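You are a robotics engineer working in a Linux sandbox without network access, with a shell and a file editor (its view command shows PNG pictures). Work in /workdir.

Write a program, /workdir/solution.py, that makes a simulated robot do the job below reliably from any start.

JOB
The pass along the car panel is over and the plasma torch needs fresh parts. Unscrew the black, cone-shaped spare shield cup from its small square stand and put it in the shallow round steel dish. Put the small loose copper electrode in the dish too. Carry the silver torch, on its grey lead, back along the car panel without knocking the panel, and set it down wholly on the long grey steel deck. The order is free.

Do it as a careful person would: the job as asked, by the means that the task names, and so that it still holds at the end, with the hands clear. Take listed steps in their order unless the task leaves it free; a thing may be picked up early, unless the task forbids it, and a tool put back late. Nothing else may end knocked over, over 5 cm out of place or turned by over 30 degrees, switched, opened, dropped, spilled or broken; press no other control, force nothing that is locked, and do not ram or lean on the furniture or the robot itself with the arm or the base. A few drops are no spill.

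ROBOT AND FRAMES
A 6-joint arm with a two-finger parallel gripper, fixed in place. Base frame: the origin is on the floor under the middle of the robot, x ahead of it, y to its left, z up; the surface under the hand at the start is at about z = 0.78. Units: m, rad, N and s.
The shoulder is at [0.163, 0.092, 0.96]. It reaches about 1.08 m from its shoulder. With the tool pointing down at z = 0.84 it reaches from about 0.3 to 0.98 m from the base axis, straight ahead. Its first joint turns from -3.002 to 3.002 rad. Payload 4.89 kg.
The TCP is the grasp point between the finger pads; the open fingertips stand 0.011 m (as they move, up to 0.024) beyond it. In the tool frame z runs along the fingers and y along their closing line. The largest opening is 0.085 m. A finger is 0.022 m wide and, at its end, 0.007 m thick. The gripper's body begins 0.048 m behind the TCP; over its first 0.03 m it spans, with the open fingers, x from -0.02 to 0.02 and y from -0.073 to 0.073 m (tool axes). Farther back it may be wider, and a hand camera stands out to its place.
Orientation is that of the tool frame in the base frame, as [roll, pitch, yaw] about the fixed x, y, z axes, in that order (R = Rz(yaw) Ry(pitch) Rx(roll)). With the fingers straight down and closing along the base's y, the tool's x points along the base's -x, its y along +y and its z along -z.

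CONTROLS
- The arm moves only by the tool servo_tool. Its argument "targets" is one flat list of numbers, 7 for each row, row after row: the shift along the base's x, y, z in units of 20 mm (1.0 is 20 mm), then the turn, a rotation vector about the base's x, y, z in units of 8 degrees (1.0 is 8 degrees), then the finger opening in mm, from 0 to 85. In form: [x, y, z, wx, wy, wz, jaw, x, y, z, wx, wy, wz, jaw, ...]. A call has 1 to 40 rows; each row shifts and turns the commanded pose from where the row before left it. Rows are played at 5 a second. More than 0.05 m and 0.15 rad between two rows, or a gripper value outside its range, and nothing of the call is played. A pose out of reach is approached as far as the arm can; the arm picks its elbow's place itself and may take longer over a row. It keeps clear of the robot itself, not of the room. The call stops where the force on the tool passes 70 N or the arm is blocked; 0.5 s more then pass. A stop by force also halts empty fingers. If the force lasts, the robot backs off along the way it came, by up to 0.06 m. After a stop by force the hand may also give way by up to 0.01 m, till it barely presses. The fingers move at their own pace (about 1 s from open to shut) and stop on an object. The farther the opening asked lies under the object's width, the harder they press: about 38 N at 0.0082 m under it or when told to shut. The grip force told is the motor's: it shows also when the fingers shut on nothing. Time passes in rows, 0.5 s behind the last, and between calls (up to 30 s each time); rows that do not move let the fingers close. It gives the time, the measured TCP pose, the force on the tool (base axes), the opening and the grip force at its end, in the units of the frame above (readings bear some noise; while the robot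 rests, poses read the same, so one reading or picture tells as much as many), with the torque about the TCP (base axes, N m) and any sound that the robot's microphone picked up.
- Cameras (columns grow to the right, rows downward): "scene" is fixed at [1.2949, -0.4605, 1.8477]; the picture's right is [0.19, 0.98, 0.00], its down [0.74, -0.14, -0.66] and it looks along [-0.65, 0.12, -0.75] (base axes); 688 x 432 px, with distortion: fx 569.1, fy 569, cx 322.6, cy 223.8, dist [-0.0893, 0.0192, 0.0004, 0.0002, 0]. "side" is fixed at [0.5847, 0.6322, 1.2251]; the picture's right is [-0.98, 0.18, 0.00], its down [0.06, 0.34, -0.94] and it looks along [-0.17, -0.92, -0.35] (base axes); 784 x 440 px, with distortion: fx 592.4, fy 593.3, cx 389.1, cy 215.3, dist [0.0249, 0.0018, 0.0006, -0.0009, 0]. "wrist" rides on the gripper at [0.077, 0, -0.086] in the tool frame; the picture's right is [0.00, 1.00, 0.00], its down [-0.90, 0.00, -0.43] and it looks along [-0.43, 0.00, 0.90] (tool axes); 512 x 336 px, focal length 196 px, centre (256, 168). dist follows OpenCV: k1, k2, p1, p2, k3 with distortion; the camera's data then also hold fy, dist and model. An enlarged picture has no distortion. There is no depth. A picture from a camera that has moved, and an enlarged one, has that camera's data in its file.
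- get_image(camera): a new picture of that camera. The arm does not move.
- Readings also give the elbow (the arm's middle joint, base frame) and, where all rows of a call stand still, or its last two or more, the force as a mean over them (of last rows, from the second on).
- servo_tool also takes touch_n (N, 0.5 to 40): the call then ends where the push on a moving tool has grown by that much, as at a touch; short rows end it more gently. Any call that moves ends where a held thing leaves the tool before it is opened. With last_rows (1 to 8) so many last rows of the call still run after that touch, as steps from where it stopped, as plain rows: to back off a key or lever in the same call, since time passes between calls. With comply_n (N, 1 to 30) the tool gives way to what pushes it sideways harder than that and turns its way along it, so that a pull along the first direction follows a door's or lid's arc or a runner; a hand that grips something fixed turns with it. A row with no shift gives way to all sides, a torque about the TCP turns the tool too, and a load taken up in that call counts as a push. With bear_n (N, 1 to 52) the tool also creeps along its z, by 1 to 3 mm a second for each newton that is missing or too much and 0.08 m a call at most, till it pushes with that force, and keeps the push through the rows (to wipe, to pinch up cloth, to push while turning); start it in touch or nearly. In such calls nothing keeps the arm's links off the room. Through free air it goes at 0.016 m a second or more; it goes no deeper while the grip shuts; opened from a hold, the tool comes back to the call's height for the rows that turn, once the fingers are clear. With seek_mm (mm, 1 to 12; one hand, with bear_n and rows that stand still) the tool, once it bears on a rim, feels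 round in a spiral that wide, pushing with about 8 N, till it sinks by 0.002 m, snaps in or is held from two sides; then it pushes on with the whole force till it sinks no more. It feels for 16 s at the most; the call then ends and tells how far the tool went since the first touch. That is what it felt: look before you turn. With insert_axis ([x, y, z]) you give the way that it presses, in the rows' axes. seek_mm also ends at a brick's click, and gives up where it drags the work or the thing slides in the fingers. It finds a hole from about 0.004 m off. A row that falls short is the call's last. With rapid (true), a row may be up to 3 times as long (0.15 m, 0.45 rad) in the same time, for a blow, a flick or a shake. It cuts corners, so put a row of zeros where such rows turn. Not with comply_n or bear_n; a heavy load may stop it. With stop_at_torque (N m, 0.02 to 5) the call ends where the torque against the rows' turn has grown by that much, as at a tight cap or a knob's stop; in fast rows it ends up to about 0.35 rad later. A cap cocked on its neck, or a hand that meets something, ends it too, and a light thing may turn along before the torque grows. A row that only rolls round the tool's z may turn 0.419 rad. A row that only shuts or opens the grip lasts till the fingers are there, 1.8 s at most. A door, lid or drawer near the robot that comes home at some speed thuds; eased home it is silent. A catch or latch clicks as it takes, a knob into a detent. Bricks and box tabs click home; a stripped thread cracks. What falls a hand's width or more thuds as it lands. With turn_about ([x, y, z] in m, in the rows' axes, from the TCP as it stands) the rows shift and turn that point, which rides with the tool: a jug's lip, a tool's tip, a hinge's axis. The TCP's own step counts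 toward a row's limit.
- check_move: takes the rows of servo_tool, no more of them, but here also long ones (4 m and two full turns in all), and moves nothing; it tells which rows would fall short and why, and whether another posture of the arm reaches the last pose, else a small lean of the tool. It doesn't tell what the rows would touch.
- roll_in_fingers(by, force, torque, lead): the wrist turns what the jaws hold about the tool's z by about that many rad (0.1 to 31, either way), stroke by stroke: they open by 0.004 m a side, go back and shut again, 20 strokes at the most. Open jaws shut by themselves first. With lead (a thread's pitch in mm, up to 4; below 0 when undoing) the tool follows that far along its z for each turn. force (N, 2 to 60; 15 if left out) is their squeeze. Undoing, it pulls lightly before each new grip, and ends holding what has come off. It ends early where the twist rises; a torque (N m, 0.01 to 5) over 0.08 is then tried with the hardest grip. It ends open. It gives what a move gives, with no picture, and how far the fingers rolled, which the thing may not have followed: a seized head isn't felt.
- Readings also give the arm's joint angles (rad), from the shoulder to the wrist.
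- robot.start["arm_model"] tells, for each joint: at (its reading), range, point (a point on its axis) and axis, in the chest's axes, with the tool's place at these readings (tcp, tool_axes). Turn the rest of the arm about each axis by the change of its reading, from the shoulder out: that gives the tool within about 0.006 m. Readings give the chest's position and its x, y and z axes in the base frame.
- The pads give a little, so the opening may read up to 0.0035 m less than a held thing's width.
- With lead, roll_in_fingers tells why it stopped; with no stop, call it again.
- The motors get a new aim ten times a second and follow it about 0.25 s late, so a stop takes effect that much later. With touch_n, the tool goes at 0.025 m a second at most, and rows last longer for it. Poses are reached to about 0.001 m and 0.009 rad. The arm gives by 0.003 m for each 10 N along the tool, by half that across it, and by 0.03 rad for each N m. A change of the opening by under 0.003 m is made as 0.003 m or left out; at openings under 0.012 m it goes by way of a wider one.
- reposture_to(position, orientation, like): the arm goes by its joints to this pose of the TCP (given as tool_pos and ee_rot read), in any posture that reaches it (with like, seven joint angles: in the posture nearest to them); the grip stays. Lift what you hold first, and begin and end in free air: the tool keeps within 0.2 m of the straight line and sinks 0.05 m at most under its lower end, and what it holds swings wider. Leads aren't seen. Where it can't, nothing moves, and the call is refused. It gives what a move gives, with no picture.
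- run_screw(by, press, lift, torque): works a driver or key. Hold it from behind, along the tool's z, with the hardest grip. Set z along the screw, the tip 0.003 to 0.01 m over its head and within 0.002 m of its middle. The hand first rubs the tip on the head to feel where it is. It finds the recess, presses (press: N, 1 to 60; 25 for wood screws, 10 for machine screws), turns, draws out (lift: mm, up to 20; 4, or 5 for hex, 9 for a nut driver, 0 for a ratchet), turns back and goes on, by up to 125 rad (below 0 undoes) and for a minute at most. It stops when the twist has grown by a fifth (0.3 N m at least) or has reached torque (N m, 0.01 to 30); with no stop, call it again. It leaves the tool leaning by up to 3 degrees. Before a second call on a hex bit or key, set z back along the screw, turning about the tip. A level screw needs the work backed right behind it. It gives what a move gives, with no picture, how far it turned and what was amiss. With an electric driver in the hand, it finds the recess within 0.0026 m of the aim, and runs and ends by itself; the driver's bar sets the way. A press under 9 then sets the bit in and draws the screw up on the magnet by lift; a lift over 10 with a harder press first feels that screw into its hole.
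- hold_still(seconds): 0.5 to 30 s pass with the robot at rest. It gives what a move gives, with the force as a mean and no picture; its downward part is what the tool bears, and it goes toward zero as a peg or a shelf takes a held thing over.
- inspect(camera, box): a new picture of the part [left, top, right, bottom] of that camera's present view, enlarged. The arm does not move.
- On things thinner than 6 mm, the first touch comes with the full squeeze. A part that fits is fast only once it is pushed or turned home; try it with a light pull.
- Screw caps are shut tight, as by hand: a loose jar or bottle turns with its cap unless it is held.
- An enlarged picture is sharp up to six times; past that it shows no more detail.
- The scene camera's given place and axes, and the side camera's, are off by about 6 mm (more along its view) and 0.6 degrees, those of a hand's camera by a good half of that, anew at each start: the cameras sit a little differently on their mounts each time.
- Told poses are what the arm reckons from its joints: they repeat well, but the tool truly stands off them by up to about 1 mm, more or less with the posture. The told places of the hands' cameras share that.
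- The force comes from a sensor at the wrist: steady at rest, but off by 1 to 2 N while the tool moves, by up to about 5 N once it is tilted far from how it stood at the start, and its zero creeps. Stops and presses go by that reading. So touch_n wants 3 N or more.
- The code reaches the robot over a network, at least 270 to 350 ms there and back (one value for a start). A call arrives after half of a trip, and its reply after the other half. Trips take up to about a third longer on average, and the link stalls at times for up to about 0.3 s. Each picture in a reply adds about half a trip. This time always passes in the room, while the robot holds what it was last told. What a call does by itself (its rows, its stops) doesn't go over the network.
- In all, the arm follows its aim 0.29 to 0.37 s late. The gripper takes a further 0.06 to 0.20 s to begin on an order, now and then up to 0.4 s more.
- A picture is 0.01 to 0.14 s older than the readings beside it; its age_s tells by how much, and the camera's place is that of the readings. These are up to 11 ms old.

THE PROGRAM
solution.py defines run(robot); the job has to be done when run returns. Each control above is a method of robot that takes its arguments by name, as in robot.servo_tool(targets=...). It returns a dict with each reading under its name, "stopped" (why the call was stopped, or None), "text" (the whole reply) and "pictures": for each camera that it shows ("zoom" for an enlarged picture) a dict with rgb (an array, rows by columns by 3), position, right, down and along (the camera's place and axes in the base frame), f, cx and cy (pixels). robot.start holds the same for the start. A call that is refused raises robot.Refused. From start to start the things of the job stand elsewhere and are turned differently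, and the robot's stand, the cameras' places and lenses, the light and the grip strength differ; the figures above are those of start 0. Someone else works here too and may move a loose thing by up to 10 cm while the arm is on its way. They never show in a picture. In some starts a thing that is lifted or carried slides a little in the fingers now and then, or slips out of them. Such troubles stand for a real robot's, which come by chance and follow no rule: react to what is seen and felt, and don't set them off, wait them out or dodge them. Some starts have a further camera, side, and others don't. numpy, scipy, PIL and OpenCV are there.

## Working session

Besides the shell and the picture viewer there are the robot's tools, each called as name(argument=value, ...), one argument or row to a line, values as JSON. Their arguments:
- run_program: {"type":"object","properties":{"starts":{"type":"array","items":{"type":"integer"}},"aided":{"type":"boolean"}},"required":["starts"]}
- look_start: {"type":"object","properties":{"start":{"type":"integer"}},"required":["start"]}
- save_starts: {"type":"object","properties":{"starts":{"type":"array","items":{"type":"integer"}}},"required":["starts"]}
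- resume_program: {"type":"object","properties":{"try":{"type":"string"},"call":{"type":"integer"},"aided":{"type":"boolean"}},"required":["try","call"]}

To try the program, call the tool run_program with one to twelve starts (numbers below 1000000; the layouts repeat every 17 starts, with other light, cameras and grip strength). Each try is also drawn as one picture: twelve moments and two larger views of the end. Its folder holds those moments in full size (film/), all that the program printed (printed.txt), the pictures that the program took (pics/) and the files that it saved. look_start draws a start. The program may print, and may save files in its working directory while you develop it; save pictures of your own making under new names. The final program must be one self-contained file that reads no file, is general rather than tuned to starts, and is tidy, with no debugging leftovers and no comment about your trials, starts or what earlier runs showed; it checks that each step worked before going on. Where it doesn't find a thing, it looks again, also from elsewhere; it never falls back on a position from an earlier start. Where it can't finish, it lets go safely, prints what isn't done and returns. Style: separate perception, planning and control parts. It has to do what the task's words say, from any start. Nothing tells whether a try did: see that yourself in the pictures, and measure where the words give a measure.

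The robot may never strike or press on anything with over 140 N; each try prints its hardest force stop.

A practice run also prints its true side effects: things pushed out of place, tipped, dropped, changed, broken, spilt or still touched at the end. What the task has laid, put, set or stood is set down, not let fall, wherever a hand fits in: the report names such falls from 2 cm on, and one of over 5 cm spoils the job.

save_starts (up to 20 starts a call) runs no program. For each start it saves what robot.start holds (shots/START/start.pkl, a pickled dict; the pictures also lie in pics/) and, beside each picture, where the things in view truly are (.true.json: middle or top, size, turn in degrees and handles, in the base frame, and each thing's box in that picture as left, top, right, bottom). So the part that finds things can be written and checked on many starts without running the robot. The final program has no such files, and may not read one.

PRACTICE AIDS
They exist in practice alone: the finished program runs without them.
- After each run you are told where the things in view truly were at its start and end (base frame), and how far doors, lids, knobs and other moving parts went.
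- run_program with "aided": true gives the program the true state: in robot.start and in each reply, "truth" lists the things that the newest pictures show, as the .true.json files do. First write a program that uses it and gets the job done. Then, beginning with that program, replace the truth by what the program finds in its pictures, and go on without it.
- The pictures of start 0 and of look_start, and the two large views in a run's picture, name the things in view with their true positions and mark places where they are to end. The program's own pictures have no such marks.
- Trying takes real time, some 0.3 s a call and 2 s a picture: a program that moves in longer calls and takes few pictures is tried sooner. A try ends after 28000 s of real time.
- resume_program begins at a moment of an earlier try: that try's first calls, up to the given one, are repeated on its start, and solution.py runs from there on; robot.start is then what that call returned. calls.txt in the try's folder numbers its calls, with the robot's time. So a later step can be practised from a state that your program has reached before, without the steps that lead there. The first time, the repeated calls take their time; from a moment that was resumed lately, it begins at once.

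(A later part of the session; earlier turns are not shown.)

```bash
cd /workdir; cat src/a_head.py src/b_view.py src/c_deck.py src/d_outline.py
```

```text
"""Unscrew the spare shield cup, put it and the electrode in the dish, and bring the torch to the deck."""
import itertools
from dataclasses import dataclass
from functools import cached_property

import cv2
import numpy as np
from scipy.optimize import minimize
from scipy.spatial.transform import Rotation

# ---------------------------------------------------------------------------------------------
# Shapes of the things and of the hand (m)
# ---------------------------------------------------------------------------------------------
UP = np.array([0.0, 0.0, 1.0])
DECK_Z, DECK_WIDTH, DECK_LENGTH = 0.78, 0.39, 0.9  # the length is that of the part in use
DISH_RIM_R, DISH_RIM_Z = 0.074, DECK_Z + 0.04
DISH_FLOOR_R, DISH_FLOOR_Z, DISH_FOOT_R = 0.0635, DECK_Z + 0.013, 0.055
STAND_SIDE, STAND_TOP_Z, STAND_PEG_Z = 0.07, DECK_Z + 0.022, DECK_Z + 0.034
CUP_R, CUP_SKIRT, CUP_NECK, CUP_HEIGHT = 0.025, 0.02, 0.064, 0.075
CUP_NECK_R, CUP_TIP_R = 0.0088, 0.0043
ELECTRODE_R, ELECTRODE_LENGTH = 0.006, 0.024
# The torch is measured from the middle of the grip block on its post, forward along its barrel.
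BLOCK_LENGTH, BLOCK_WIDTH, BLOCK_TOP_Z = 0.044, 0.036, DECK_Z + 0.182
POST_LENGTH, POST_WIDTH = 0.031, 0.022
TORCH_R, BARREL_R, BARREL_Z = 0.0295, 0.023, DECK_Z + 0.029
TORCH_REAR, SILVER_REAR, SILVER_FRONT, TORCH_NOSE = -0.09, -0.017, 0.102, 0.171
FINGER_WIDTH, FINGERTIP, PALM = 0.022, 0.024, 0.048


class Setback(Exception):
    """A step did not work; the text tells what was seen or felt."""


class NoRoom(Setback):
    """No pose of the hand fits."""


class Missing(Setback):
    """A thing was looked for everywhere and not seen."""


class Collision(Exception):
    """The hand ran into something where the way was thought free."""


def direction(angle):
    """Level unit vector at this angle from the base's x."""
    return np.array([np.cos(angle), np.sin(angle), 0.0])


def bearing(vector):
    return float(np.arctan2(vector[1], vector[0]))


def wrap(angle, period=2 * np.pi):
    return (angle + period / 2) % period - period / 2


def at_height(point, z):
    return np.array([point[0], point[1], z])


def level_distance(a, b):
    return float(np.hypot(a[0] - b[0], a[1] - b[1]))


# ---------------------------------------------------------------------------------------------
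# Perception: pictures
# ---------------------------------------------------------------------------------------------
def sample(image, pixels):
    """The image's values at a two-dimensional array of pixels."""
    pixels = pixels.astype(np.float32)
    return cv2.remap(image, pixels[..., 0], pixels[..., 1], cv2.INTER_LINEAR, borderMode=cv2.BORDER_REPLICATE)


class Grid:
    """A level raster about a centre; its columns run along `angle`, its rows a quarter turn on."""

    def __init__(self, centre, half, step, angle=0.0):
        self.centre, self.step, self.angle = at_height(centre, 0.0), step, angle
        self.axes = np.array([direction(angle), direction(angle + np.pi / 2)])
        self.middle = np.round(np.broadcast_to(half, 2) / step).astype(int)
        self.xs, self.ys = (np.arange(-n, n + 1) * step for n in self.middle)
        self.shape = (len(self.ys), len(self.xs))

    def points(self, z):
        return self.centre + self.xs[None, :, None] * self.axes[0] + self.ys[:, None, None] * self.axes[1] + z * UP

    def point(self, column, row, z=0.0):
        return self.centre + (np.array([column, row]) - self.middle) * self.step @ self.axes + z * UP

    def cells(self, points):
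        """Column and row, with fractions, of points in the base frame."""
        return (np.asarray(points) - self.centre) @ self.axes.T / self.step + self.middle


class View:
    """One picture with its camera.

    `hand` gives the downward slopes of the view from which on the hand hides it, at the sides and in
    the middle, and the sideways slope at which that middle ends.
    """

    def __init__(self, picture, hand=None):
        self.position = np.array(picture["position"], float)
        self.axes = np.array([picture["right"], picture["down"], picture["along"]], float)
        self.focal = np.array([picture["f"], picture.get("fy", picture["f"])], float)
        self.centre = np.array([picture["cx"], picture["cy"]], float) - 0.5
        self.dist = np.array(picture.get("dist", np.zeros(5)), float)
        self.hand = hand
        rgb = np.asarray(picture["rgb"], np.float32)
        self.size = np.array(rgb.shape[1::-1])
        self.rgb = cv2.GaussianBlur(rgb * self._white_balance(rgb), (0, 0), 0.7)
        self.grey = self.rgb.mean(2)
        self.light = np.log(self.grey + 12)
        self._plans = {}

    @staticmethod
    def _white_balance(rgb):
        pixels = rgb[::3, ::3].reshape(-1, 3)
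        pixels = pixels[(pixels.min(1) > 45) & (pixels.max(1) < 235)]
        if len(pixels) < 50:
            return np.ones(3, np.float32)
        return 1 / np.median(pixels / pixels.mean(1, keepdims=True), axis=0)

    def project(self, points):
        """Pixels of these points, and whether each is in the picture and not behind the hand."""
        local = (np.asarray(points, float) - self.position) @ self.axes.T
        depth = np.maximum(local[..., 2], 1e-3)
        x, y = local[..., 0] / depth, local[..., 1] / depth
        r2 = x * x + y * y
        seen = (local[..., 2] > 0.02) & (r2 < 3.0)
        if self.dist.any():
            k1, k2, p1, p2, k3 = self.dist
            seen &= r2 < 1.2
            gain = 1 + r2 * (k1 + r2 * (k2 + r2 * k3))
            x, y = x * gain + 2 * p1 * x * y + p2 * (r2 + 2 * x * x), y * gain + p1 * (r2 + 2 * y * y) + 2 * p2 * x * y
        pixels = np.clip(np.stack([x, y], -1) * self.focal + self.centre, -1e4, 1e4)
        return pixels, seen & self.shows(pixels)

    def shows(self, pixels):
        inside = np.all((pixels >= 1) & (pixels <= self.size - 2), -1)
        if self.hand is None:
            return inside
        sides, middle, width = self.hand
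        slopes = (pixels - self.centre) / self.focal
        return inside & (slopes[..., 1] < np.where(np.abs(slopes[..., 0]) < width, middle, sides))

    def on_level(self, pixels, z):
        """Where the rays through these pixels meet the level z."""
        matrix = np.array([[self.focal[0], 0, self.centre[0]], [0, self.focal[1], self.centre[1]], [0, 0, 1]])
        slopes = cv2.undistortPoints(np.asarray(pixels, float).reshape(-1, 1, 2), matrix, self.dist)[:, 0]
        rays = slopes @ self.axes[:2] + self.axes[2]
        return self.position + rays * (z - self.position[2]) / np.minimum(rays[:, 2:], -1e-3)

    def pixel_size(self, point):
        return float(np.linalg.norm(point - self.position) / self.focal[0])

    def plan(self, image, grid, z):
        """An image of this view as seen from straight above on the level z, and where it is known."""
        pixels, seen = self.project(grid.points(z))
        shrink = grid.step / self.pixel_size(at_height(grid.centre, z))
        if shrink > 1.3:
            image = cv2.GaussianBlur(image, (0, 0), 0.4 * shrink)
        return sample(image, pixels), seen

    def slopes(self, grid, z):
        """Change of log brightness per cell of the plan, as complex numbers, and where it is known."""
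        key = (grid, z)
        if key not in self._plans:
            light, seen = self.plan(self.light, grid, z)
            light = cv2.GaussianBlur(light, (0, 0), 0.7)
            slope = cv2.Sobel(light, cv2.CV_32F, 1, 0) / 8 + 1j * cv2.Sobel(light, cv2.CV_32F, 0, 1) / 8
            seen = cv2.erode(seen.astype(np.uint8), np.ones((3, 3), np.uint8)).astype(bool)
            self._plans[key] = (slope * seen, seen)
        return self._plans[key]

    @cached_property
    def copper(self):
        """0 to 1 for each pixel: orange, but not the yellow of brass."""
        red, green, blue = (self.rgb[..., i] for i in range(3))
        warmth = (red - blue) / (red + blue + 25)
        redness = (red - green) / np.maximum(red - blue, 1)
        bright = np.clip((red - 0.45 * np.median(self.grey)) / 15, 0, 1)
        return np.clip((warmth - 0.10) / 0.10, 0, 1) * np.clip((redness - 0.30) / 0.15, 0, 1) * bright


# ---------------------------------------------------------------------------------------------
# Perception: the deck
# ---------------------------------------------------------------------------------------------
@dataclass
class Deck:
    """The deck's top. `end` is the middle of the end by the robot; `angle` runs from there along it."""
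    end: np.ndarray
    angle: float

    @property
    def along(self):
        return direction(self.angle)

    @property
    def across(self):
        return direction(self.angle + np.pi / 2)

    def point(self, along, across, z=DECK_Z):
        return at_height(self.end + along * self.along + across * self.across, z)

    def margin(self, points):
        """How far inside the deck's edges these points are."""
        offset = np.asarray(points) - self.end
        along, across = offset @ self.along, offset @ self.across
        return np.minimum(np.minimum(along, DECK_LENGTH - along), DECK_WIDTH / 2 - np.abs(across))


def plain_grey(views, grid):
    """From -1 to 1 for each cell at deck height: how plain and grey the views find it (0: unseen)."""
    total, count = np.zeros(grid.shape), np.zeros(grid.shape)
    for view in views:
        slope, seen = view.slopes(grid, DECK_Z)
        colour, _ = view.plan(view.rgb, grid, DECK_Z)
        rough = cv2.blur((np.abs(slope) > 0.045).astype(np.float32), (7, 7))
        tint = cv2.blur(np.ptp(colour, axis=2) / (colour.mean(2) + 20), (5, 5))
        total += seen * np.where((rough < 0.08) & (tint < 0.13), 1.0, -1.5)
        count += seen
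    return np.clip(total / np.maximum(count, 1), -1, 1).astype(np.float32)


def level_edges(views, grid):
    """Edges at deck height as complex numbers up to 1: positive across the grid's x, negative along it."""
    slopes, seen = zip(*(view.slopes(grid, DECK_Z) for view in views))
    return sum(slope ** 2 / (np.abs(slope) ** 2 + 0.025 ** 2) for slope in slopes) / np.maximum(sum(seen), 1)


def find_deck(views):
    """The plain grey strip between two long straight edges that are the deck's width apart, or None."""
    grid = Grid([0.55, 0.0], 0.9, 0.006)
    plain, edges = (np.pad(plan[1:-1, 1:-1], 1) for plan in (plain_grey(views, grid), level_edges(views, grid)))
    half, length = round(DECK_WIDTH / 2 / grid.step), round(0.7 / grid.step)
    best, deck = 0.25, None
    for angle in np.radians(np.arange(180)):
        turned = Grid(grid.centre, 0.9, grid.step, angle)
        cells = grid.cells(turned.points(0.0))
        inside = cv2.blur(sample(plain, cells), (length, 2 * half - 5))
        parallel = np.maximum(-(edges * np.exp(-2j * angle)).real - 0.7 * np.abs(edges), 0) / 0.3
        lines = cv2.blur(sample(parallel.astype(np.float32), cells), (length, 1))
        lines = cv2.dilate(lines - cv2.blur(lines, (1, 15)), np.ones((3, 1)))
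        scores = (inside > 0.1) * (np.minimum(np.roll(lines, half, 0), np.roll(lines, -half, 0)) + 0.2 * inside)
        if scores.max() > best:
            middle = turned.point(*np.unravel_index(scores.argmax(), scores.shape)[::-1])
            outward = bearing(middle) + wrap(angle - bearing(middle), np.pi)
            best, deck = scores.max(), Deck(middle - 0.5 * direction(outward), outward)
    return deck and fit_deck_edges(views, deck)


def fit_deck_edges(views, deck):
    """The deck, shifted and turned onto the long edges and the end that the views show."""
    fits = []
    for angle in deck.angle + np.radians(np.arange(-3, 3.1, 0.5)):
        grid = Grid(deck.point(0.3, 0), (0.6, DECK_WIDTH / 2 + 0.04), 0.003, angle)
        edges, width = level_edges(views, grid).real, round(DECK_WIDTH / grid.step)
        rows = np.convolve(-edges[:, np.abs(grid.xs - 0.1) < 0.37].mean(1), [1, 2, 1], "same")
        pairs = rows[:-width] + rows[width:]
        row = int(pairs.argmax())
        column = int(edges[row + 3:row + width - 2, grid.xs < -0.05].mean(0).argmax())
        fits.append((pairs[row], Deck(grid.point(column, row + width / 2), angle)))
    return max(fits, key=lambda fit: fit[0])[1]


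def stands_out(view, grid, on_deck):
    """Where a view differs from the deck's smooth shading, and where it shows the deck's level."""
    light, seen = view.plan(view.light, grid, DECK_Z)
    colour, _ = view.plan(view.rgb, grid, DECK_Z)
    seen &= on_deck
    x, y = np.meshgrid(grid.xs, grid.ys)
    terms = np.stack([x ** i * y ** j for i in range(4) for j in range(4 - i)], -1)
    rest = light - np.median(light[seen]) if seen.any() else light
    for limit in (0.5, 0.35, 0.25):
        plain = seen & (np.abs(rest) < limit)
        rest = light - terms @ np.linalg.lstsq(terms[plain], light[plain], rcond=None)[0]
    return (np.abs(rest) > 0.25) | (np.ptp(colour, axis=2) > 0.3 * (colour.mean(2) + 20)), seen


def find_clutter(views, deck, known):
    """Discs (x, y, radius, top) over whatever stands on the deck apart from the known discs."""
    grid = Grid(deck.point(DECK_LENGTH / 2, 0), (DECK_LENGTH / 2, DECK_WIDTH / 2), 0.005, deck.angle)
    points = grid.points(DECK_Z)
    on_deck = deck.margin(points) > 0.012
    odd, count = np.zeros(grid.shape), np.zeros(grid.shape)
    for view in views:
        differs, seen = stands_out(view, grid, on_deck)
        odd, count = odd + (differs & seen), count + seen
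    taken = odd > 0.6 * count
    for x, y, radius in known:
        taken &= np.hypot(points[..., 0] - x, points[..., 1] - y) > radius
    taken = cv2.morphologyEx(taken.astype(np.uint8), cv2.MORPH_CLOSE, np.ones((3, 3), np.uint8))
    _, labels, stats, _ = cv2.connectedComponentsWithStats(taken)
    taken &= stats[labels, cv2.CC_STAT_AREA] >= 10
    bulky = cv2.dilate(cv2.erode(taken, np.ones((5, 5), np.uint8)), np.ones((9, 9), np.uint8))
    sizes = np.where(bulky[taken > 0, None], [0.01, DECK_Z + 0.07], [0.003, DECK_Z + 0.02])
    return np.column_stack([points[taken > 0, :2], sizes])


# ---------------------------------------------------------------------------------------------
# Perception: things known by their level outlines (dish, stand, torch)
# ---------------------------------------------------------------------------------------------
COPPER, STEP, EDGE = 0, 1, 2


@dataclass
class Outline:
    """Points at the height z in a thing's own frame, with normals, as complex numbers.

    `kind` is what shows there: an EDGE, a STEP to brighter along the normal, or COPPER.
    """
    points: np.ndarray
    normals: np.ndarray
    z: float
    kind: int

    @classmethod
    def circle(cls, radius, z):
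        normals = np.exp(1j * np.arange(0, 2 * np.pi, 0.002 / radius))
        return cls(radius * normals, normals, z, EDGE)

    @classmethod
    def mirrored(cls, lines, z, kind):
        """Lines through corners (x, y), brighter on their right, and their mirror images about the x axis."""
        pairs = [(complex(*a), complex(*b)) for corners in lines for a, b in zip(corners, corners[1:])]
        points = [np.linspace(a, b, max(2, int(abs(b - a) / 0.002))) for a, b in pairs]
        normals = np.concatenate([np.full(len(p), -1j * (b - a) / abs(b - a)) for p, (a, b) in zip(points, pairs)])
        points = np.concatenate(points)
        return cls(np.append(points, points.conj()), np.append(normals, normals.conj()), z, kind)

    def evidence(self, view, grid):
        slope, known = view.slopes(grid, self.z)
        if self.kind == COPPER:
            return known * cv2.dilate(view.plan(view.copper, grid, self.z)[0], np.ones((3, 3))) + 0j, known
        return (slope / np.hypot(np.abs(slope), 0.04)) ** self.kind, known

    def kernels(self, step, turn):
        """The outline drawn in cells: the evidence it expects, and its bare weight."""
        cells = self.points * np.exp(1j * turn) / step
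        half = int(np.abs(cells).max()) + 2
        x, y = cells.real + half, cells.imag + half
        expected, bare = np.zeros((2 * half + 1,) * 2, complex), np.zeros((2 * half + 1,) * 2)
        for column, row in itertools.product((x.astype(int), x.astype(int) + 1), (y.astype(int), y.astype(int) + 1)):
            share = (1 - np.abs(x - column)) * (1 - np.abs(y - row)) / len(cells)
            np.add.at(expected, (row, column), share * (self.normals * np.exp(1j * turn)) ** self.kind)
            np.add.at(bare, (row, column), share)
        return expected, bare


@dataclass
class Sighting:
    centre: np.ndarray
    angle: float
    score: float


def correlate(image, kernel):
    return cv2.filter2D(image.astype(np.float32), -1, kernel.astype(np.float32), borderType=cv2.BORDER_CONSTANT)


def outline_scores(views, outline, grid, angles):
    """For each angle and cell: how well the views bear the outline out, up to 1."""
    evidence, seen = (sum(maps) for maps in zip(*(outline.evidence(view, grid) for view in views)))
    scores = []
    for angle in angles:
        expected, bare = outline.kernels(grid.step, angle - grid.angle)
        agreement = correlate(evidence.real, expected.real) + correlate(evidence.imag, expected.imag)
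        scores.append(agreement / np.maximum(correlate(seen, bare), 0.3 + 0.4 * len(views)))
    return np.array(scores)


def match(views, outlines, near, reach, angles=(0.0,), step=0.003, allowed=None):
    """The best place and angle for the outlines within `reach` of `near`."""
    size = max(np.abs(outline.points).max() for outline in outlines)
    grid = Grid(near, reach + size + 3 * step, step)
    inside = np.hypot(*np.meshgrid(grid.xs, grid.ys)) <= reach
    if allowed:
        inside &= allowed(grid.points(DECK_Z))
    scores = sum(outline_scores(views, outline, grid, angles) for outline in outlines) / len(outlines)
    scores = np.where(inside, scores, -1)
    index, row, column = np.unravel_index(scores.argmax(), scores.shape)
    return Sighting(grid.point(column, row), float(angles[index]), float(scores.max()))


def box_corners(rear, front, width):
    return [(rear, 0), (rear, width / 2), (front, width / 2), (front, 0)]


def handle_outlines(z):
    """The bright tops of the torch's grip block and of its post."""
    rear, front = -BLOCK_LENGTH / 2, BLOCK_LENGTH / 2
    block = box_corners(rear, front, BLOCK_WIDTH)[:3] + [(front, POST_WIDTH / 2)]
    post = box_corners(front, front + POST_LENGTH, POST_WIDTH)[1:]
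    return [Outline.mirrored([block], z, STEP), Outline.mirrored([post], z, STEP)]


DISH_OUTLINES = [Outline.circle(DISH_RIM_R, DISH_RIM_Z), Outline.circle(DISH_FLOOR_R, DISH_FLOOR_Z)]
STAND_OUTLINES = [Outline.mirrored([box_corners(-STAND_SIDE / 2, STAND_SIDE / 2, STAND_SIDE)], STAND_TOP_Z, EDGE)]
BARREL_OUTLINES = [
    Outline.mirrored([[(SILVER_REAR, BARREL_R), (SILVER_FRONT, BARREL_R)]], BARREL_Z, STEP),
    Outline.mirrored([[(SILVER_REAR, 0), (SILVER_REAR, 0.017)], [(SILVER_FRONT, 0.017), (SILVER_FRONT, 0)]],
                     BARREL_Z + 0.015, STEP),
    Outline.mirrored([[(TORCH_NOSE - 0.007, 0.002), (TORCH_NOSE, 0.002)]], BARREL_Z, COPPER)]


def find_dish(views, deck, near, reach):
    rough = match(views, DISH_OUTLINES, near, reach, allowed=lambda points: deck.margin(points) > 0)
    if rough.score < 0.38:
        return None
    return match(views, DISH_OUTLINES, rough.centre, 0.005, step=0.0015)


def find_stand(views, near, reach):
    rough = match(views, STAND_OUTLINES, near, reach, np.radians(np.arange(0, 90, 6)))
    if rough.score < 0.45:
        return None
    return match(views, STAND_OUTLINES, rough.centre, 0.005, rough.angle + np.radians(np.arange(-4, 5, 2)), 0.0015)


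def find_torch(views, near, reach):
    """The upright torch: the middle of its grip block, and the way its nose points."""
    outlines = handle_outlines(BLOCK_TOP_Z) + BARREL_OUTLINES
    rough = match(views, outlines, near, reach, np.radians(np.arange(0, 360, 4)), 0.004)
    if rough.score < 0.42:
        return None
    return match(views, outlines, rough.centre, 0.008, rough.angle + np.radians(np.arange(-4, 4.1, 1)), 0.002)


def find_block(view, near, angle, heights):
    """The top of the torch's grip block close to `near`, at that one of the heights at which it fits best."""
    fits = []
    for z in heights:
        fit = match([view], handle_outlines(z), near, 0.018, angle + np.radians([-4, 0, 4]), 0.001)
        fits.append(Sighting(at_height(fit.centre, z), fit.angle, fit.score))
    return max((fit for fit in fits if fit.score > 0.55), key=lambda fit: fit.score, default=None)
```

```bash
cd /workdir; cat src/e_parts.py src/f_scene.py
```

```text
# ---------------------------------------------------------------------------------------------
# Perception: the cup and the electrode
# ---------------------------------------------------------------------------------------------
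@dataclass
class Cup:
    mouth: np.ndarray
    axis: np.ndarray
    score: float = 0.0

    BODY = ((0.0, CUP_R), (CUP_SKIRT, CUP_R), (CUP_NECK, CUP_NECK_R))
    TIP = ((CUP_NECK, CUP_NECK_R), (CUP_HEIGHT, CUP_TIP_R))

    @classmethod
    def lying(cls, centre, angle, floor):
        """On its cone's side, with the tip toward `angle`."""
        slant = np.arctan2(CUP_R - CUP_NECK_R, CUP_NECK - CUP_SKIRT)
        axis = np.cos(slant) * direction(angle) - np.sin(slant) * UP
        return cls(at_height(centre, floor + CUP_R * np.cos(slant)) - CUP_SKIRT * axis, axis)

    @property
    def upright(self):
        return self.axis[2] > 0.9

    @property
    def centre(self):
        return self.mouth + 0.4 * CUP_HEIGHT * self.axis

    def silhouette(self, view, profile):
        """The convex outline, in pixels, of rings of the cup given by height and radius."""
        first = np.cross(self.axis, [1.0, 0.0, 0.0] if self.upright else UP)
        first /= np.linalg.norm(first)
        turns = np.linspace(0, 2 * np.pi, 40, endpoint=False)[:, None]
        ring = np.cos(turns) * first + np.sin(turns) * np.cross(self.axis, first)
        points = np.concatenate([self.mouth + height * self.axis + radius * ring for height, radius in profile])
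        return cv2.convexHull(view.project(points)[0].astype(np.float32))[:, 0]


def edge_contrast(view, image, polygon, blur):
    """At the visible points all round a convex polygon: the image just outside less the image just inside."""
    closed = np.vstack([polygon, polygon[:1]])
    run = np.concatenate([[0], np.cumsum(np.linalg.norm(np.diff(closed, axis=0), axis=1))])
    marks = np.linspace(0, run[-1], 60, endpoint=False)
    points = np.stack([np.interp(marks, run, closed[:, i]) for i in (0, 1)], 1)
    tangents = np.roll(points, -1, 0) - np.roll(points, 1, 0)
    normals = tangents[:, ::-1] * [1, -1] / (np.linalg.norm(tangents, axis=1, keepdims=True) + 1e-9)
    values = sample(image, points + np.array([0.33, 0.67, 1.0, -0.33, -0.67, -1.0])[:, None, None] * blur * normals)
    return (values[:3].mean(0) - values[3:].mean(0))[view.shows(points)]


def cup_score(views, cup, blur):
    """Up to 1: a dark cone against lighter ground, and a copper tip."""
    body, tip = [], []
    for view in views:
        if view.project(cup.centre)[1]:
            pixels = max(2.0, blur / view.pixel_size(cup.centre))
            body.extend(np.tanh(edge_contrast(view, view.light, cup.silhouette(view, Cup.BODY), pixels) / 0.5))
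            tip.extend(-edge_contrast(view, view.copper, cup.silhouette(view, Cup.TIP), pixels))
    return (0.65 * np.sum(body) + 0.35 * np.sum(tip)) / max(len(body), 20 + 25 * len(views))


def settle_cup(views, cup, floor, blur):
    """The cup, moved (and turned, if it lies) to where it fits the views best."""
    def moved(x):
        if cup.upright:
            place = cup.mouth + [x[0] * blur, x[1] * blur, 0]
            return Cup(at_height(place, cup.mouth[2]), UP)
        place = cup.mouth + CUP_SKIRT * cup.axis + [x[0] * blur, x[1] * blur, 0]
        return Cup.lying(place, bearing(cup.axis) + 30 * x[2] * blur, floor(cup.centre))

    size = 2 if cup.upright else 3
    fit = minimize(lambda x: -cup_score(views, moved(x), blur), np.zeros(size), method="Nelder-Mead",
                   options={"initial_simplex": np.vstack([np.zeros(size), np.eye(size)]), "xatol": 0.03, "fatol": 1})
    best = moved(fit.x)
    best.score = -fit.fun
    return best


def darkness(view, deck, grid):
    """From 0 to 1 for each pixel: how much darker it is than the deck."""
    grey, seen = view.plan(view.grey, grid, DECK_Z)
    on_deck = grey[seen & (deck.margin(grid.points(DECK_Z)) > 0)]
    return np.clip(1 - view.grey / np.percentile(on_deck if on_deck.size > 50 else view.grey, 65), 0, 1)


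def spots(views, images, grid, z, size, allowed, least):
    """Up to five places at the height z where the views' images, blurred by `size`, are highest."""
    plans, seen = zip(*(view.plan(image, grid, z) for view, image in zip(views, images)))
    mean = np.sum(np.multiply(plans, seen), 0) / np.maximum(np.sum(seen, 0), 1)
    mean = allowed * cv2.GaussianBlur(mean, (0, 0), size / grid.step)
    peaks = np.argwhere((mean == cv2.dilate(mean, np.ones((7, 7), np.uint8))) & (mean > least))
    return [grid.point(column, row) for row, column in sorted(peaks, key=lambda p: -mean[tuple(p)])[:5]]


def swing_cup(views, pivot, along, floor):
    """The lying cup that fits best with the point this far along it from its skirt at `pivot`."""
    cups = [Cup.lying(pivot - along * direction(a), a, floor(pivot)) for a in np.radians(np.arange(0, 360, 12))]
    return max(cups, key=lambda cup: cup_score(views, cup, 0.006))


def is_black(views, dark, cup):
    """Whether the views, with their pictures of darkness, find the cup's body black."""
    values = []
    for view, image in zip(views, dark):
        polygon = cup.silhouette(view, Cup.BODY)
        pixels = polygon.mean(0) + np.array([0.2, 0.5, 0.8])[:, None, None] * (polygon - polygon.mean(0))
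        values.extend(sample(image, pixels)[view.shows(pixels)])
    return bool(values) and np.median(values) > 0.48


def find_cup(views, deck, near, reach, floor, loose):
    """The cup, standing or, if it is loose, lying on the height that `floor` gives for its place; or None."""
    grid = Grid(near, reach + 0.05, 0.004)
    distance, margin = np.hypot(*np.meshgrid(grid.xs, grid.ys)), deck.margin(grid.points(DECK_Z))
    on_deck, beside = (distance < reach) & (margin > 0.01), (distance < reach + 0.04) & (margin > -0.11)
    dark, copper = [darkness(view, deck, grid) for view in views], [view.copper for view in views]
    guesses = [Cup(at_height(spot, floor(spot)), UP)
               for spot in spots(views, dark, grid, DECK_Z + 0.03, 0.008, on_deck, 0.3)]
    if loose:
        guesses += [swing_cup(views, spot, 0.006, floor)
                    for spot in spots(views, dark, grid, DECK_Z + 0.025, 0.016, on_deck, 0.25)]
        guesses += [swing_cup(views, spot, 0.046, floor)
                    for spot in spots(views, copper, grid, DECK_Z + 0.012, 0.003, beside, 0.05)]
    cups = [settle_cup(views, settle_cup(views, cup, floor, 0.008 if cup.upright else 0.006), floor, 0.002)
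            for cup in guesses]
    if loose:
        cups = [cup for cup in cups if is_black(views, dark, cup)
                and deck.margin(cup.centre) > (0.0 if cup.upright else -0.08)]
    return max((cup for cup in cups if cup.score > 0.3), key=lambda cup: cup.score, default=None)


def copper_pieces(view, floor_behind, cups):
    """Copper patches of about the electrode's size, apart from the copper of these (cup, margin) pairs."""
    mask = (view.copper > 0.35).astype(np.uint8)
    for cup, margin in cups:
        if (cup.centre - view.position) @ view.axes[2] > CUP_HEIGHT:
            wider = ((CUP_NECK - 0.6 * margin, CUP_NECK_R + margin), (CUP_HEIGHT + 0.6 * margin, CUP_TIP_R + margin))
            for profile in (wider, Cup.BODY):
                cv2.fillConvexPoly(mask, np.round(cup.silhouette(view, profile)).astype(np.int32), 0)
    bridge = int(np.clip(0.005 * view.focal[0] / (view.position[2] - DECK_Z), 2, 30)) | 1
    mask = cv2.morphologyEx(mask, cv2.MORPH_CLOSE, np.ones((bridge, bridge), np.uint8))
    pieces = []
    for contour in cv2.findContours(mask, cv2.RETR_EXTERNAL, cv2.CHAIN_APPROX_SIMPLE)[0]:
        corners = (contour + np.array([[0.5, 0.5], [0.5, -0.5], [-0.5, 0.5], [-0.5, -0.5]])).reshape(-1, 2)
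        hull = cv2.convexHull(corners.astype(np.float32))[:, 0]
        floor = floor_behind(view, hull.mean(0))
        if floor is None or cv2.contourArea(hull) < 5 or not view.shows(hull.mean(0)):
            continue
        z = floor + ELECTRODE_R
        shape = cv2.moments((view.on_level(hull, z)[:, :2] * 1000).astype(np.float32))
        size = shape["m00"] / (2e6 * ELECTRODE_R * ELECTRODE_LENGTH)
        if 0.15 < size < 2.5:
            centre = np.array([shape["m10"] / shape["m00"] / 1000, shape["m01"] / shape["m00"] / 1000, z])
            angle = np.arctan2(2 * shape["mu11"], shape["mu20"] - shape["mu02"]) / 2
            pieces.append(Sighting(centre, float(angle), min(size, 1 / size)))
    return pieces


def find_electrode(views, pieces):
    """Of (view, copper piece) pairs, the piece that the views agree on, as the nearest view shows it."""
    best = None
    for _, piece in pieces:
        alike = {view: other for view, other in pieces if level_distance(piece.centre, other.centre) < 0.02}
        witnesses = sum(bool(view.project(piece.centre)[1]) for view in views)
        score = sum(other.score for other in alike.values()) / max(witnesses, (len(views) + 1) / 2)
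        if best is None or score > best.score:
            nearest = alike[min(alike, key=lambda view: view.pixel_size(piece.centre) / alike[view].score)]
            best = Sighting(nearest.centre, nearest.angle, score)
    return best


# ---------------------------------------------------------------------------------------------
# Perception: what is known of the things
# ---------------------------------------------------------------------------------------------
class Scene:
    """The latest sighting of each thing. The see_ methods update one and tell whether it was seen."""

    def __init__(self, deck):
        self.deck = deck
        self.dish = self.stand = self.cup = self.electrode = self.torch = None
        self.cup_screwed_on = True
        self.clutter = np.zeros((0, 4))

    def floor(self, point):
        """The height on which a thing rests at this place."""
        if self.dish and level_distance(point, self.dish.centre) < DISH_RIM_R:
            return DISH_FLOOR_Z
        if self.stand and level_distance(point, self.stand.centre) < STAND_SIDE / 2:
            return STAND_TOP_Z
        return DECK_Z

    def _floor_behind(self, view, pixel):
        """The height on which a small thing seen at this pixel rests; None where the dish's wall mirrors it."""
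        def within(thing, radius, z):
            return bool(thing) and level_distance(view.on_level(pixel, z)[0], thing.centre) < radius

        if within(self.dish, DISH_RIM_R, DISH_RIM_Z):
            return DISH_FLOOR_Z if within(self.dish, DISH_FLOOR_R + 0.002, DISH_FLOOR_Z + ELECTRODE_R) else None
        if within(self.dish, DISH_FOOT_R, DECK_Z + ELECTRODE_R):
            return None
        return STAND_TOP_Z if within(self.stand, STAND_SIDE / 2 - 0.005, STAND_TOP_Z + ELECTRODE_R) else DECK_Z

    def _find_cup(self, views, near, reach):
        if self.cup_screwed_on:
            return find_cup(views, self.deck, near, reach, lambda point: STAND_TOP_Z, loose=False)
        cups = [find_cup([view], self.deck, near, reach, self.floor, loose=True) for view in views]
        cups = [cup for cup in cups if cup and (reach < 0.1 or cup.score > 0.38)
                and not (self.torch and level_distance(cup.centre, self._torch_cup().centre) < 0.04)]
        return max(cups, key=lambda cup: cup.score, default=None)

    def _torch_cup(self):
        """The torch's own shield cup, which looks just like the spare one."""
        axis = direction(self.torch.angle)
        return Cup(at_height(self.torch.centre + (TORCH_NOSE - CUP_HEIGHT) * axis, BARREL_Z), axis)

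    def _area(self, thing, reach):
        if thing is None or reach is None:
            return self.deck.point(DECK_LENGTH / 2, 0), DECK_LENGTH / 2 + 0.05
        return thing.centre, reach

    def _keep(self, name, sighting):
        if sighting is not None:
            setattr(self, name, sighting)
        return sighting is not None

    def see_dish(self, views, reach=None):
        dish = find_dish(views, self.deck, *self._area(self.dish, reach))
        if dish and self.in_dish(self.electrode):
            self.electrode.centre += dish.centre - self.dish.centre
        return self._keep("dish", dish)

    def see_stand(self, views, reach):
        return self._keep("stand", find_stand(views, self.stand.centre, reach))

    def see_cup(self, views, reach=None):
        seen = self._keep("cup", self._find_cup(views, *self._area(self.cup, reach)))
        if seen and self.cup_screwed_on:
            self.stand = find_stand(views, self.cup.centre, 0.012) or Sighting(self.cup.centre, self.deck.angle, 0.0)
        return seen

    def cup_has_moved(self, view):
        cup = self._find_cup([view], self.cup.centre, 0.05)
        return bool(cup) and cup.upright == self.cup.upright and level_distance(cup.centre, self.cup.centre) > 0.018

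    def see_electrode(self, views, reach=None):
        cups = ([(self.cup, 0.007)] if self.cup else []) + ([(self._torch_cup(), 0.02)] if self.torch else [])
        near, reach = self._area(self.electrode, reach)
        pieces = [(view, piece) for view in views for piece in copper_pieces(view, self._floor_behind, cups)
                  if level_distance(piece.centre, near) < reach and self.deck.margin(piece.centre) > -0.01]
        return self._keep("electrode", find_electrode(views, pieces))

    def see_torch(self, views, near, reach):
        return self._keep("torch", find_torch(views, near, reach))

    def see_clutter(self, views):
        things = ((self.dish, DISH_RIM_R + 0.018), (self.stand, STAND_SIDE), (self.electrode, ELECTRODE_LENGTH))
        self.clutter = find_clutter(views, self.deck, [(*thing.centre[:2], r) for thing, r in things if thing])

    def cup_on_stand(self):
        return self.cup_screwed_on or self.cup.upright and level_distance(self.cup.centre, self.stand.centre) < 0.012

    def in_dish(self, thing):
        return (bool(thing and self.dish) and thing.centre[2] > DISH_FLOOR_Z
                and level_distance(thing.centre, self.dish.centre) < DISH_FLOOR_R + 0.003)

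    def cup_placed(self):
        return self.in_dish(self.cup) and not self.cup_screwed_on

    def electrode_placed(self):
        """Whether the electrode lies in the dish, and not where the cup still has to go."""
        return self.in_dish(self.electrode) and (
            self.cup_placed() or level_distance(self.electrode.centre, self.dish.centre) > 0.022)

    def torch_points(self):
        """Points along the torch's barrel, from its rear to its nose."""
        return self.torch.centre + np.linspace(TORCH_REAR, TORCH_NOSE, 12)[:, None] * direction(self.torch.angle)

    def torch_on_deck(self):
        half_widths = np.linspace(TORCH_R, 0.01, 12)
        return bool(self.torch) and bool(np.all(self.deck.margin(self.torch_points()) > half_widths))

    def obstacles(self, *without):
        """Discs (x, y, radius, top) over the things, apart from the named ones."""
        def known(name):
            return None if name in without else getattr(self, name)

        discs = []
        if known("dish"):
            rim = [self.dish.centre + (DISH_RIM_R - 0.003) * direction(a) for a in np.radians(np.arange(0, 360, 6))]
            discs += [(*point[:2], 0.005, DISH_RIM_Z + 0.002) for point in rim]
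        if known("stand"):
            discs += [(*self.stand.centre[:2], 0.047, STAND_TOP_Z), (*self.stand.centre[:2], CUP_R, STAND_PEG_Z)]
        if known("cup"):
            for height, radius in ((CUP_SKIRT, CUP_R), (0.042, 0.02), (CUP_HEIGHT, 0.012)):
                point = self.cup.mouth + height * self.cup.axis
                discs.append((*point[:2], radius, point[2] + (0 if self.cup.upright else radius)))
        if known("electrode"):
            discs.append((*self.electrode.centre[:2], ELECTRODE_LENGTH / 2, self.electrode.centre[2] + ELECTRODE_R))
        if known("torch"):
            discs += [(*point[:2], TORCH_R, BARREL_Z + TORCH_R) for point in self.torch_points()]
            discs.append((*(self.torch.centre + 0.015 * direction(self.torch.angle))[:2], 0.042, BLOCK_TOP_Z))
        return np.vstack([self.clutter, np.reshape(discs, (-1, 4))])
```

```bash
cd /workdir; cat src/g_plan.py src/h_arm.py
```

```text
# ---------------------------------------------------------------------------------------------
# Planning. The hand points down; its heading is the way from the fingers to the camera.
# ---------------------------------------------------------------------------------------------
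HOVER_Z, SURVEY_Z = DECK_Z + 0.14, DECK_Z + 0.36
ELECTRODE_JAW, CUP_JAW, TORCH_JAW, OPEN_JAW = 0.04, 0.072, 0.07, 0.085
ELECTRODE_HANG, CUP_HANG = FINGERTIP + 0.0015, 0.0305
TORCH_GRIP_Z, TORCH_LOW, TORCH_HIGH = BLOCK_TOP_Z - 0.02, 0.018, 0.056


@dataclass
class Pose:
    """A lean tips the fingers toward the heading; they still close along a level line."""
    position: np.ndarray
    heading: float
    lean: float = 0.0

    @property
    def rotation(self):
        ahead = direction(self.heading)
        upright = Rotation.from_matrix(np.column_stack([ahead, np.cross(-UP, ahead), -UP]))
        return upright * Rotation.from_rotvec([0, self.lean, 0])

    def at(self, z):
        return Pose(at_height(self.position, z), self.heading, self.lean)


class Reach:
    """Where the arm can put the hand, from its model."""

    def __init__(self, start):
        model = start["arm_model"]
        points, axes, tcp = np.array(model["point"]), np.array(model["axis"]), np.array(model["tcp"])
        links = np.diff(points[[1, 3, 4]], axis=0)
        self.pivot = np.array(start["chest position"]) + points[0]
        self.length = np.linalg.norm(np.cross(links, axes[1]), axis=1).sum() - 0.005
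        self.sideways = (tcp - points[0]) @ axes[1]
        self.wrist_link, self.hand_length = np.abs(axes[5:7] @ (tcp - points[5]))
        self.roll_range = model["range"][-1][1]

    def inward(self, point):
        """The heading at which the last joint is in the middle of its range."""
        offset = point - self.pivot
        return bearing(offset) - np.arcsin(self.sideways / max(np.hypot(*offset[:2]), 0.2)) + np.pi

    def inner_heading(self, point, heading):
        """This heading or its opposite, whichever the wrist takes more easily there."""
        return self.inward(point) + wrap(heading - self.inward(point), np.pi)

    def spare_roll(self, pose):
        """How much further the last joint could safely turn at this pose."""
        return self.roll_range - 0.15 - abs(wrap(pose.heading - self.inward(pose.position)))

    def ceiling(self, pose):
        """The highest level to which this pose can be raised."""
        fingers = pose.rotation.apply(UP)
        wrist = pose.position - self.hand_length * fingers
        outward = -direction(self.inward(wrist))
        link = np.cross(fingers, np.cross(UP, outward))
        forearm_end = wrist - self.wrist_link * link / np.linalg.norm(link) - self.pivot
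        room = self.length ** 2 - (forearm_end @ outward) ** 2
        return pose.position[2] - forearm_end[2] + np.sqrt(room) if room > 0 else -np.inf

    def drawn_in(self, point):
        """The point, moved level toward the robot until the upright hand reaches it."""
        step = 0.004 * direction(bearing(self.pivot - point))
        while self.ceiling(Pose(point, 0.0)) < point[2] and level_distance(point, self.pivot) > 0.4:
            point = point + step
        return point

    def allows(self, pose):
        return self.spare_roll(pose) > 0 and self.ceiling(pose) > pose.position[2] + 0.08


def clearance(pose, jaw, obstacles):
    """The least level distance from the hand to an obstacle that reaches up to it."""
    # Fingers, their links, the body and the camera: from and to along the heading, half width, underside.
    parts = ((-FINGER_WIDTH / 2, FINGER_WIDTH / 2, jaw / 2 + 0.01, -FINGERTIP),
             (-0.02, 0.024, jaw / 2 + 0.03, 0.015), (-0.04, 0.04, 0.073, PALM), (0.0, 0.11, 0.045, 0.06))
    offsets = obstacles[:, :2] - pose.position[:2]
    x, y = offsets @ direction(pose.heading)[:2], offsets @ direction(pose.heading + np.pi / 2)[:2]
    least, sine = 1.0, np.sin(pose.lean)
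    for rear, front, half, underside in parts:
        along = x - np.clip(x, rear - (underside + 0.03) * sine, front - underside * sine)
        gaps = np.hypot(along, y - np.clip(y, -half, half)) - obstacles[:, 2]
        lowest = pose.position[2] + underside * np.cos(pose.lean) + rear * sine
        least = gaps[obstacles[:, 3] > lowest - 0.003].min(initial=least)
    return float(least)


def gaps_to_line(start, end, obstacles):
    line, offsets = (end - start)[:2], obstacles[:, :2] - start[:2]
    nearest = np.clip(offsets @ line / (line @ line + 1e-12), 0, 1)[:, None] * line
    return np.linalg.norm(offsets - nearest, axis=1) - obstacles[:, 2]


def travel_height(start, end, hang, obstacles):
    """The lowest TCP height at which the hand, however turned, and what hangs under it pass over everything."""
    gaps = gaps_to_line(start, end, obstacles)
    undersides = np.select([gaps < 0.05, gaps < 0.085, gaps < 0.13], [-hang, 0.015, 0.06], 1.0)
    return float(np.max(obstacles[:, 3] - undersides, initial=DISH_RIM_Z + hang)) + 0.013


def plan_carry(start, end, hang, obstacles, deck):
    """The next point to make for and the height to keep: round tall things rather than over them."""
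    def height(via):
        return max(travel_height(start, via, hang, obstacles), travel_height(via, end, hang, obstacles))

    sideways = direction(bearing(end - start) + np.pi / 2)
    detours = [start + share * (end - start) + offset * sideways
               for share in (0.2, 0.4, 0.6, 0.8) for offset in np.arange(-0.135, 0.14, 0.03)]
    best = min([end] + [via for via in detours if deck.margin(via) > 0.07],
               key=lambda via: height(via) + 0.2 * (level_distance(start, via) + level_distance(via, end)))
    return best, height(best)


def best_pose(choices, jaw, obstacles, reach, least_room=-0.008):
    """Of (pose, cost) pairs, the cheapest that the arm reaches and that leaves room round the hand."""
    rated = [(cost - 400 * min(room, 0.012) - 3000 * min(room, 0) - 0.2 * reach.spare_roll(pose), pose)
             for pose, cost in choices for room in [clearance(pose, jaw, obstacles)]
             if room > least_room and reach.allows(pose)]
    if not rated:
        raise NoRoom("the place is out of reach, or there is no room for the hand")
    return min(rated, key=lambda choice: choice[0])[1]


def plan_electrode_grasp(scene, reach, like=None):
    """Where the open fingers come down for the electrode, within a quarter turn of a pose `like` it.

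    That is upright and across its middle; leaning if it lies far off; ahead of it if a neighbour is too close.
    """
    piece, choices = scene.electrode, []
    stances = ([(0, 0, 0)] + [(0, ahead, 3 + 80 * ahead) for ahead in (0.012, 0.024, 0.036)]
               + [(lean, -0.01 * np.sin(lean), 3 + 6 * lean) for lean in (0.3, 0.45, 0.6)])
    skews = np.radians([*range(-50, 51, 10), 90])
    for half, skew, (lean, ahead, cost) in itertools.product((0, np.pi), skews, stances):
        heading = piece.angle + half + skew
        z = piece.centre[2] - ELECTRODE_R + ELECTRODE_HANG * np.cos(lean) + FINGER_WIDTH / 2 * np.sin(lean)
        if like is None or abs(wrap(heading - like.heading)) < np.pi / 2:
            choices.append((Pose(at_height(piece.centre + ahead * direction(heading), z), heading, lean),
                            cost + min(3 * abs(skew) + 4 * skew ** 2, 7)))
    return best_pose(choices, ELECTRODE_JAW, scene.obstacles("electrode"), reach)


def plan_cup_grasp(scene, reach):
    """A grasp across the skirt of the loose cup, standing or lying."""
    cup = scene.cup
    if cup.upright:
        choices = [(Pose(cup.mouth + CUP_HANG * UP, heading), 0.0) for heading in np.radians(np.arange(0, 360, 15))]
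    else:
        position = at_height(cup.mouth + 0.8 * CUP_SKIRT * cup.axis, scene.floor(cup.centre) + FINGERTIP + 0.002)
        choices = [(Pose(position, bearing(cup.axis) + half), half / 3) for half in (0, np.pi)]
    return best_pose(choices, CUP_JAW, scene.obstacles("cup", "stand"), reach, -0.008 if cup.upright else -0.004)


def plan_cup_roll(scene, reach):
    """Where the shut fingertips rest on the lying cup, and the shift that rolls it toward its freer side."""
    cup, obstacles = scene.cup, scene.obstacles("cup", "stand")
    top = cup.mouth + (CUP_SKIRT + 0.005) * cup.axis
    top[2] = scene.floor(cup.centre) + 2 * CUP_R + FINGERTIP
    way = max((direction(bearing(cup.axis) + turn) for turn in (np.pi / 2, -np.pi / 2)),
              key=lambda way: gaps_to_line(top + 0.04 * way, top + 0.05 * way, obstacles).min(initial=1.0))
    return Pose(top - 0.007 * way, reach.inner_heading(top, bearing(way))), 0.036 * way


def plan_drop(scene, name, hang, jaw, ahead, heading, reach):
    """Where the TCP sets the named thing down in the dish; the thing's middle lies `ahead` of the TCP.

    It goes behind the dish's middle, so that the camera sees the dish, and away from the other part.
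    """
    other = scene.cup if name == "electrode" else scene.electrode
    offsets = (0.036,) if name == "electrode" else (0.026, 0.017, 0.008)
    choices = []
    for angle, offset in itertools.product(heading + np.radians(np.arange(0, 360, 15)), offsets):
        middle = scene.dish.centre - offset * direction(angle)
        cost = abs(wrap(angle - heading)) / 3 + 100 * abs(offset - 0.017)
        if scene.in_dish(other):
            cost -= 300 * min(level_distance(middle, other.centre), 0.05 if name == "cup" else 1.0)
        choices.append((Pose(at_height(middle - ahead * direction(angle), DISH_FLOOR_Z + hang), angle), cost))
    return best_pose(choices, jaw, scene.obstacles(name), reach)


@dataclass
class TorchRoute:
    """The way from the pass line to the deck. Its points hold the torch's lift as their z."""
    forward: np.ndarray
    heading: float
    points: list

    def ahead_of(self, point):
        """The points still to come from here, the first of them straight above."""
        progress = [p @ self.forward for p in self.points]
        lift = np.interp(point @ self.forward, progress, [p[2] for p in self.points])
        rest = [p for p, s in zip(self.points[:-1], progress) if s > point @ self.forward + 0.01]
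        return [at_height(point, lift)] + rest + self.points[-1:]


def plan_torch_route(scene):
    """Low along the panel and a little off it till the nose is at the deck, then up and over to a free lane."""
    deck, torch = scene.deck, scene.torch
    forward = deck.across * np.sign((deck.end - torch.centre) @ deck.across)
    line = float((torch.centre - deck.end) @ deck.along)
    start = float((torch.centre - deck.end) @ forward)
    edge, rest = -DECK_WIDTH / 2, -(TORCH_REAR + TORCH_NOSE) / 2 + 0.015

    def point(along, ahead, lift=0.0):
        return at_height(deck.end + along * deck.along + ahead * forward, lift)

    def cost(lane):
        obstacles = scene.obstacles("torch")
        room = min(gaps_to_line(point(lane, rest), point(lane, rest + TORCH_NOSE), obstacles).min(initial=1.0),
                   gaps_to_line(point(lane - 0.02, edge), point(lane, rest), obstacles).min(initial=1.0))
        return abs(lane - line - 0.09) - 20 * min(room, TORCH_R + 0.025)

    lane = min(line + np.arange(-0.05, 0.2, 0.01), key=cost)
    clear = line - 0.03
    return TorchRoute(forward, torch.angle, [
        point(clear, start + 0.05, TORCH_LOW),
        point(clear, (start + edge - TORCH_NOSE) / 2, TORCH_LOW),
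        point(clear, edge - TORCH_NOSE - 0.02, TORCH_LOW),
        point(clear, edge - TORCH_NOSE + 0.01, TORCH_HIGH),
        point((clear + lane) / 2, edge - 0.05, TORCH_HIGH),
        point(lane, rest - 0.085, TORCH_HIGH),
        point(lane, rest, TORCH_HIGH)])


# ---------------------------------------------------------------------------------------------
# Control: the arm
# ---------------------------------------------------------------------------------------------
class Arm:
    ROWS_PER_SECOND, SHIFT_UNIT, TURN_UNIT = 5, 0.02, np.radians(8)
    GIVE = 0.0004  # m along the tool for each N

    def __init__(self, robot):
        self.robot, self.reading = robot, robot.start
        self.jaw = min(self.gap, OPEN_JAW)
        self.weightless = self.upward_force
        self.reach = Reach(robot.start)
        picture, inverse = robot.start["pictures"]["wrist"], self.rotation.inv()
        self.camera = dict(picture, position=inverse.apply(picture["position"] - self.position),
                           **{axis: inverse.apply(picture[axis]) for axis in ("right", "down", "along")})

    @property
    def position(self):
        return np.array(self.reading["tool_pos"])

    @property
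    def rotation(self):
        return Rotation.from_euler("xyz", self.reading["ee_rot"])

    @property
    def heading(self):
        return bearing(self.rotation.apply([1, 0, 0]))

    @property
    def pose(self):
        lean = float(np.arcsin(self.rotation.apply([1, 0, 0])[2]))
        return Pose(self.position, self.heading, lean if abs(lean) > 0.08 else 0.0)

    @property
    def gap(self):
        return self.reading["finger_gap"]

    @property
    def upward_force(self):
        return self.reading.get("mean force", self.reading["ft_force"])[2]

    def play(self, steps, **options):
        """Play (shift, turn) rows with the present jaw; returns why they were stopped, if they were."""
        rows = [[*np.divide(shift, self.SHIFT_UNIT), *np.divide(turn, self.TURN_UNIT), 1000 * self.jaw]
                for shift, turn in steps]
        for first in range(0, len(rows), 40):
            self.reading = self.robot.servo_tool(targets=np.ravel(rows[first:first + 40]).tolist(), **options)
            if self.reading["stopped"]:
                break
        return self.reading["stopped"]

    def wait(self, rows=2, **options):
        return self.play([(np.zeros(3), np.zeros(3))] * rows, **options)

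    def try_move(self, goal, speed=0.14, **options):
        """Go straight there, turning the way that the last joint allows; returns why it stopped short, if it did."""
        start, inward = self.pose, self.reach.inward
        first, last = (inward(p.position) + wrap(p.heading - inward(p.position)) for p in (start, goal))
        shift = goal.position - start.position
        count = int(np.ceil(max(np.linalg.norm(shift) * self.ROWS_PER_SECOND / speed,
                                (abs(last - first) + abs(goal.lean - start.lean)) / 0.13, 1)))
        angles = np.linspace([first, start.lean], [last, goal.lean], count + 1)[1:]
        turns = [self.rotation] + [Pose(goal.position, *pair).rotation for pair in angles]
        return self.play([(shift / count, (b * a.inv()).as_rotvec()) for a, b in zip(turns, turns[1:])], **options)

    def move(self, goal, **options):
        stopped = self.try_move(goal, **options)
        if stopped or np.linalg.norm(self.position - goal.position) > 0.012:
            trouble = Collision if "passed its limit" in (stopped or "") else Setback
            raise trouble(f"the hand {stopped or 'fell short of its goal'}")

    def move_z(self, z, **options):
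        self.move(self.pose.at(z), **options)

    def rise_to(self, z, **options):
        """Go up to z at least and stand the hand upright, drawing it in where the arm is too short for that."""
        straight = min(z, self.reach.ceiling(self.pose))
        if self.position[2] < straight - 0.003:
            self.move_z(straight, **options)
        place = self.reach.drawn_in(at_height(self.position, max(z, self.position[2])))
        if np.linalg.norm(place - self.position) > 0.005 or self.pose.lean > 0:
            self.move(Pose(place, self.heading), **options)

    def lower_to_touch(self, z, force):
        """Go down slowly, to z at the lowest; tells whether something was touched."""
        stopped = self.try_move(self.pose.at(z), speed=0.015, touch_n=force)
        return bool(stopped) and self.position[2] > z + 0.001

    def set_jaw(self, opening):
        self.jaw = opening
        self.wait(3)

    def twist(self, angle, press):
        """Turn anticlockwise about the fingers while bearing down, and take the load off again."""
        free = self.upward_force
        self.wait(8, bear_n=press)
        count = int(np.ceil(angle / np.radians(16)))
        stopped = self.play([(np.zeros(3), angle / count * UP)] * count, bear_n=press)
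        self.ease_to(free)
        return stopped

    def ease_to(self, force):
        """Creep up or down until the upward force on the tool is about this."""
        for _ in range(5):
            excess = self.upward_force - force
            if abs(excess) < 1.5:
                break
            self.play([(excess * self.GIVE / 2 * UP, np.zeros(3))] * 2 + [(np.zeros(3), np.zeros(3))] * 2)

    def _hand(self):
        """What the fingers, and a thing in them, hide of the wrist view."""
        if self.jaw > 0:
            return 0.09, 0.50, 2.8 * self.gap
        return (0.08, -0.13, 0.22) if self.gap > 0.025 else (0.06, 0.06, 0.24)

    def look(self, masked=True):
        return View(self.robot.get_image(camera="wrist")["pictures"]["wrist"], self._hand() if masked else None)

    def look_closely(self, point, half):
        """An enlarged wrist picture that reaches `half` to each side of the point."""
        camera, local = self.camera, self.rotation.inv().apply(point - self.position) - self.camera["position"]
        depth = local @ camera["along"]
        middle = camera["f"] * np.array([local @ camera["right"], local @ camera["down"]]) / depth
        size = np.array(camera["rgb"].shape[1::-1])
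        reach = np.clip(camera["f"] * half / depth, 30, size[1] / 2) * size / size[1]
        middle = np.clip(middle + [camera["cx"], camera["cy"]], reach, size - reach)
        box = [int(value) for value in (*(middle - reach), *(middle + reach))]
        return View(self.robot.inspect(camera="wrist", box=box)["pictures"]["zoom"], self._hand())
```

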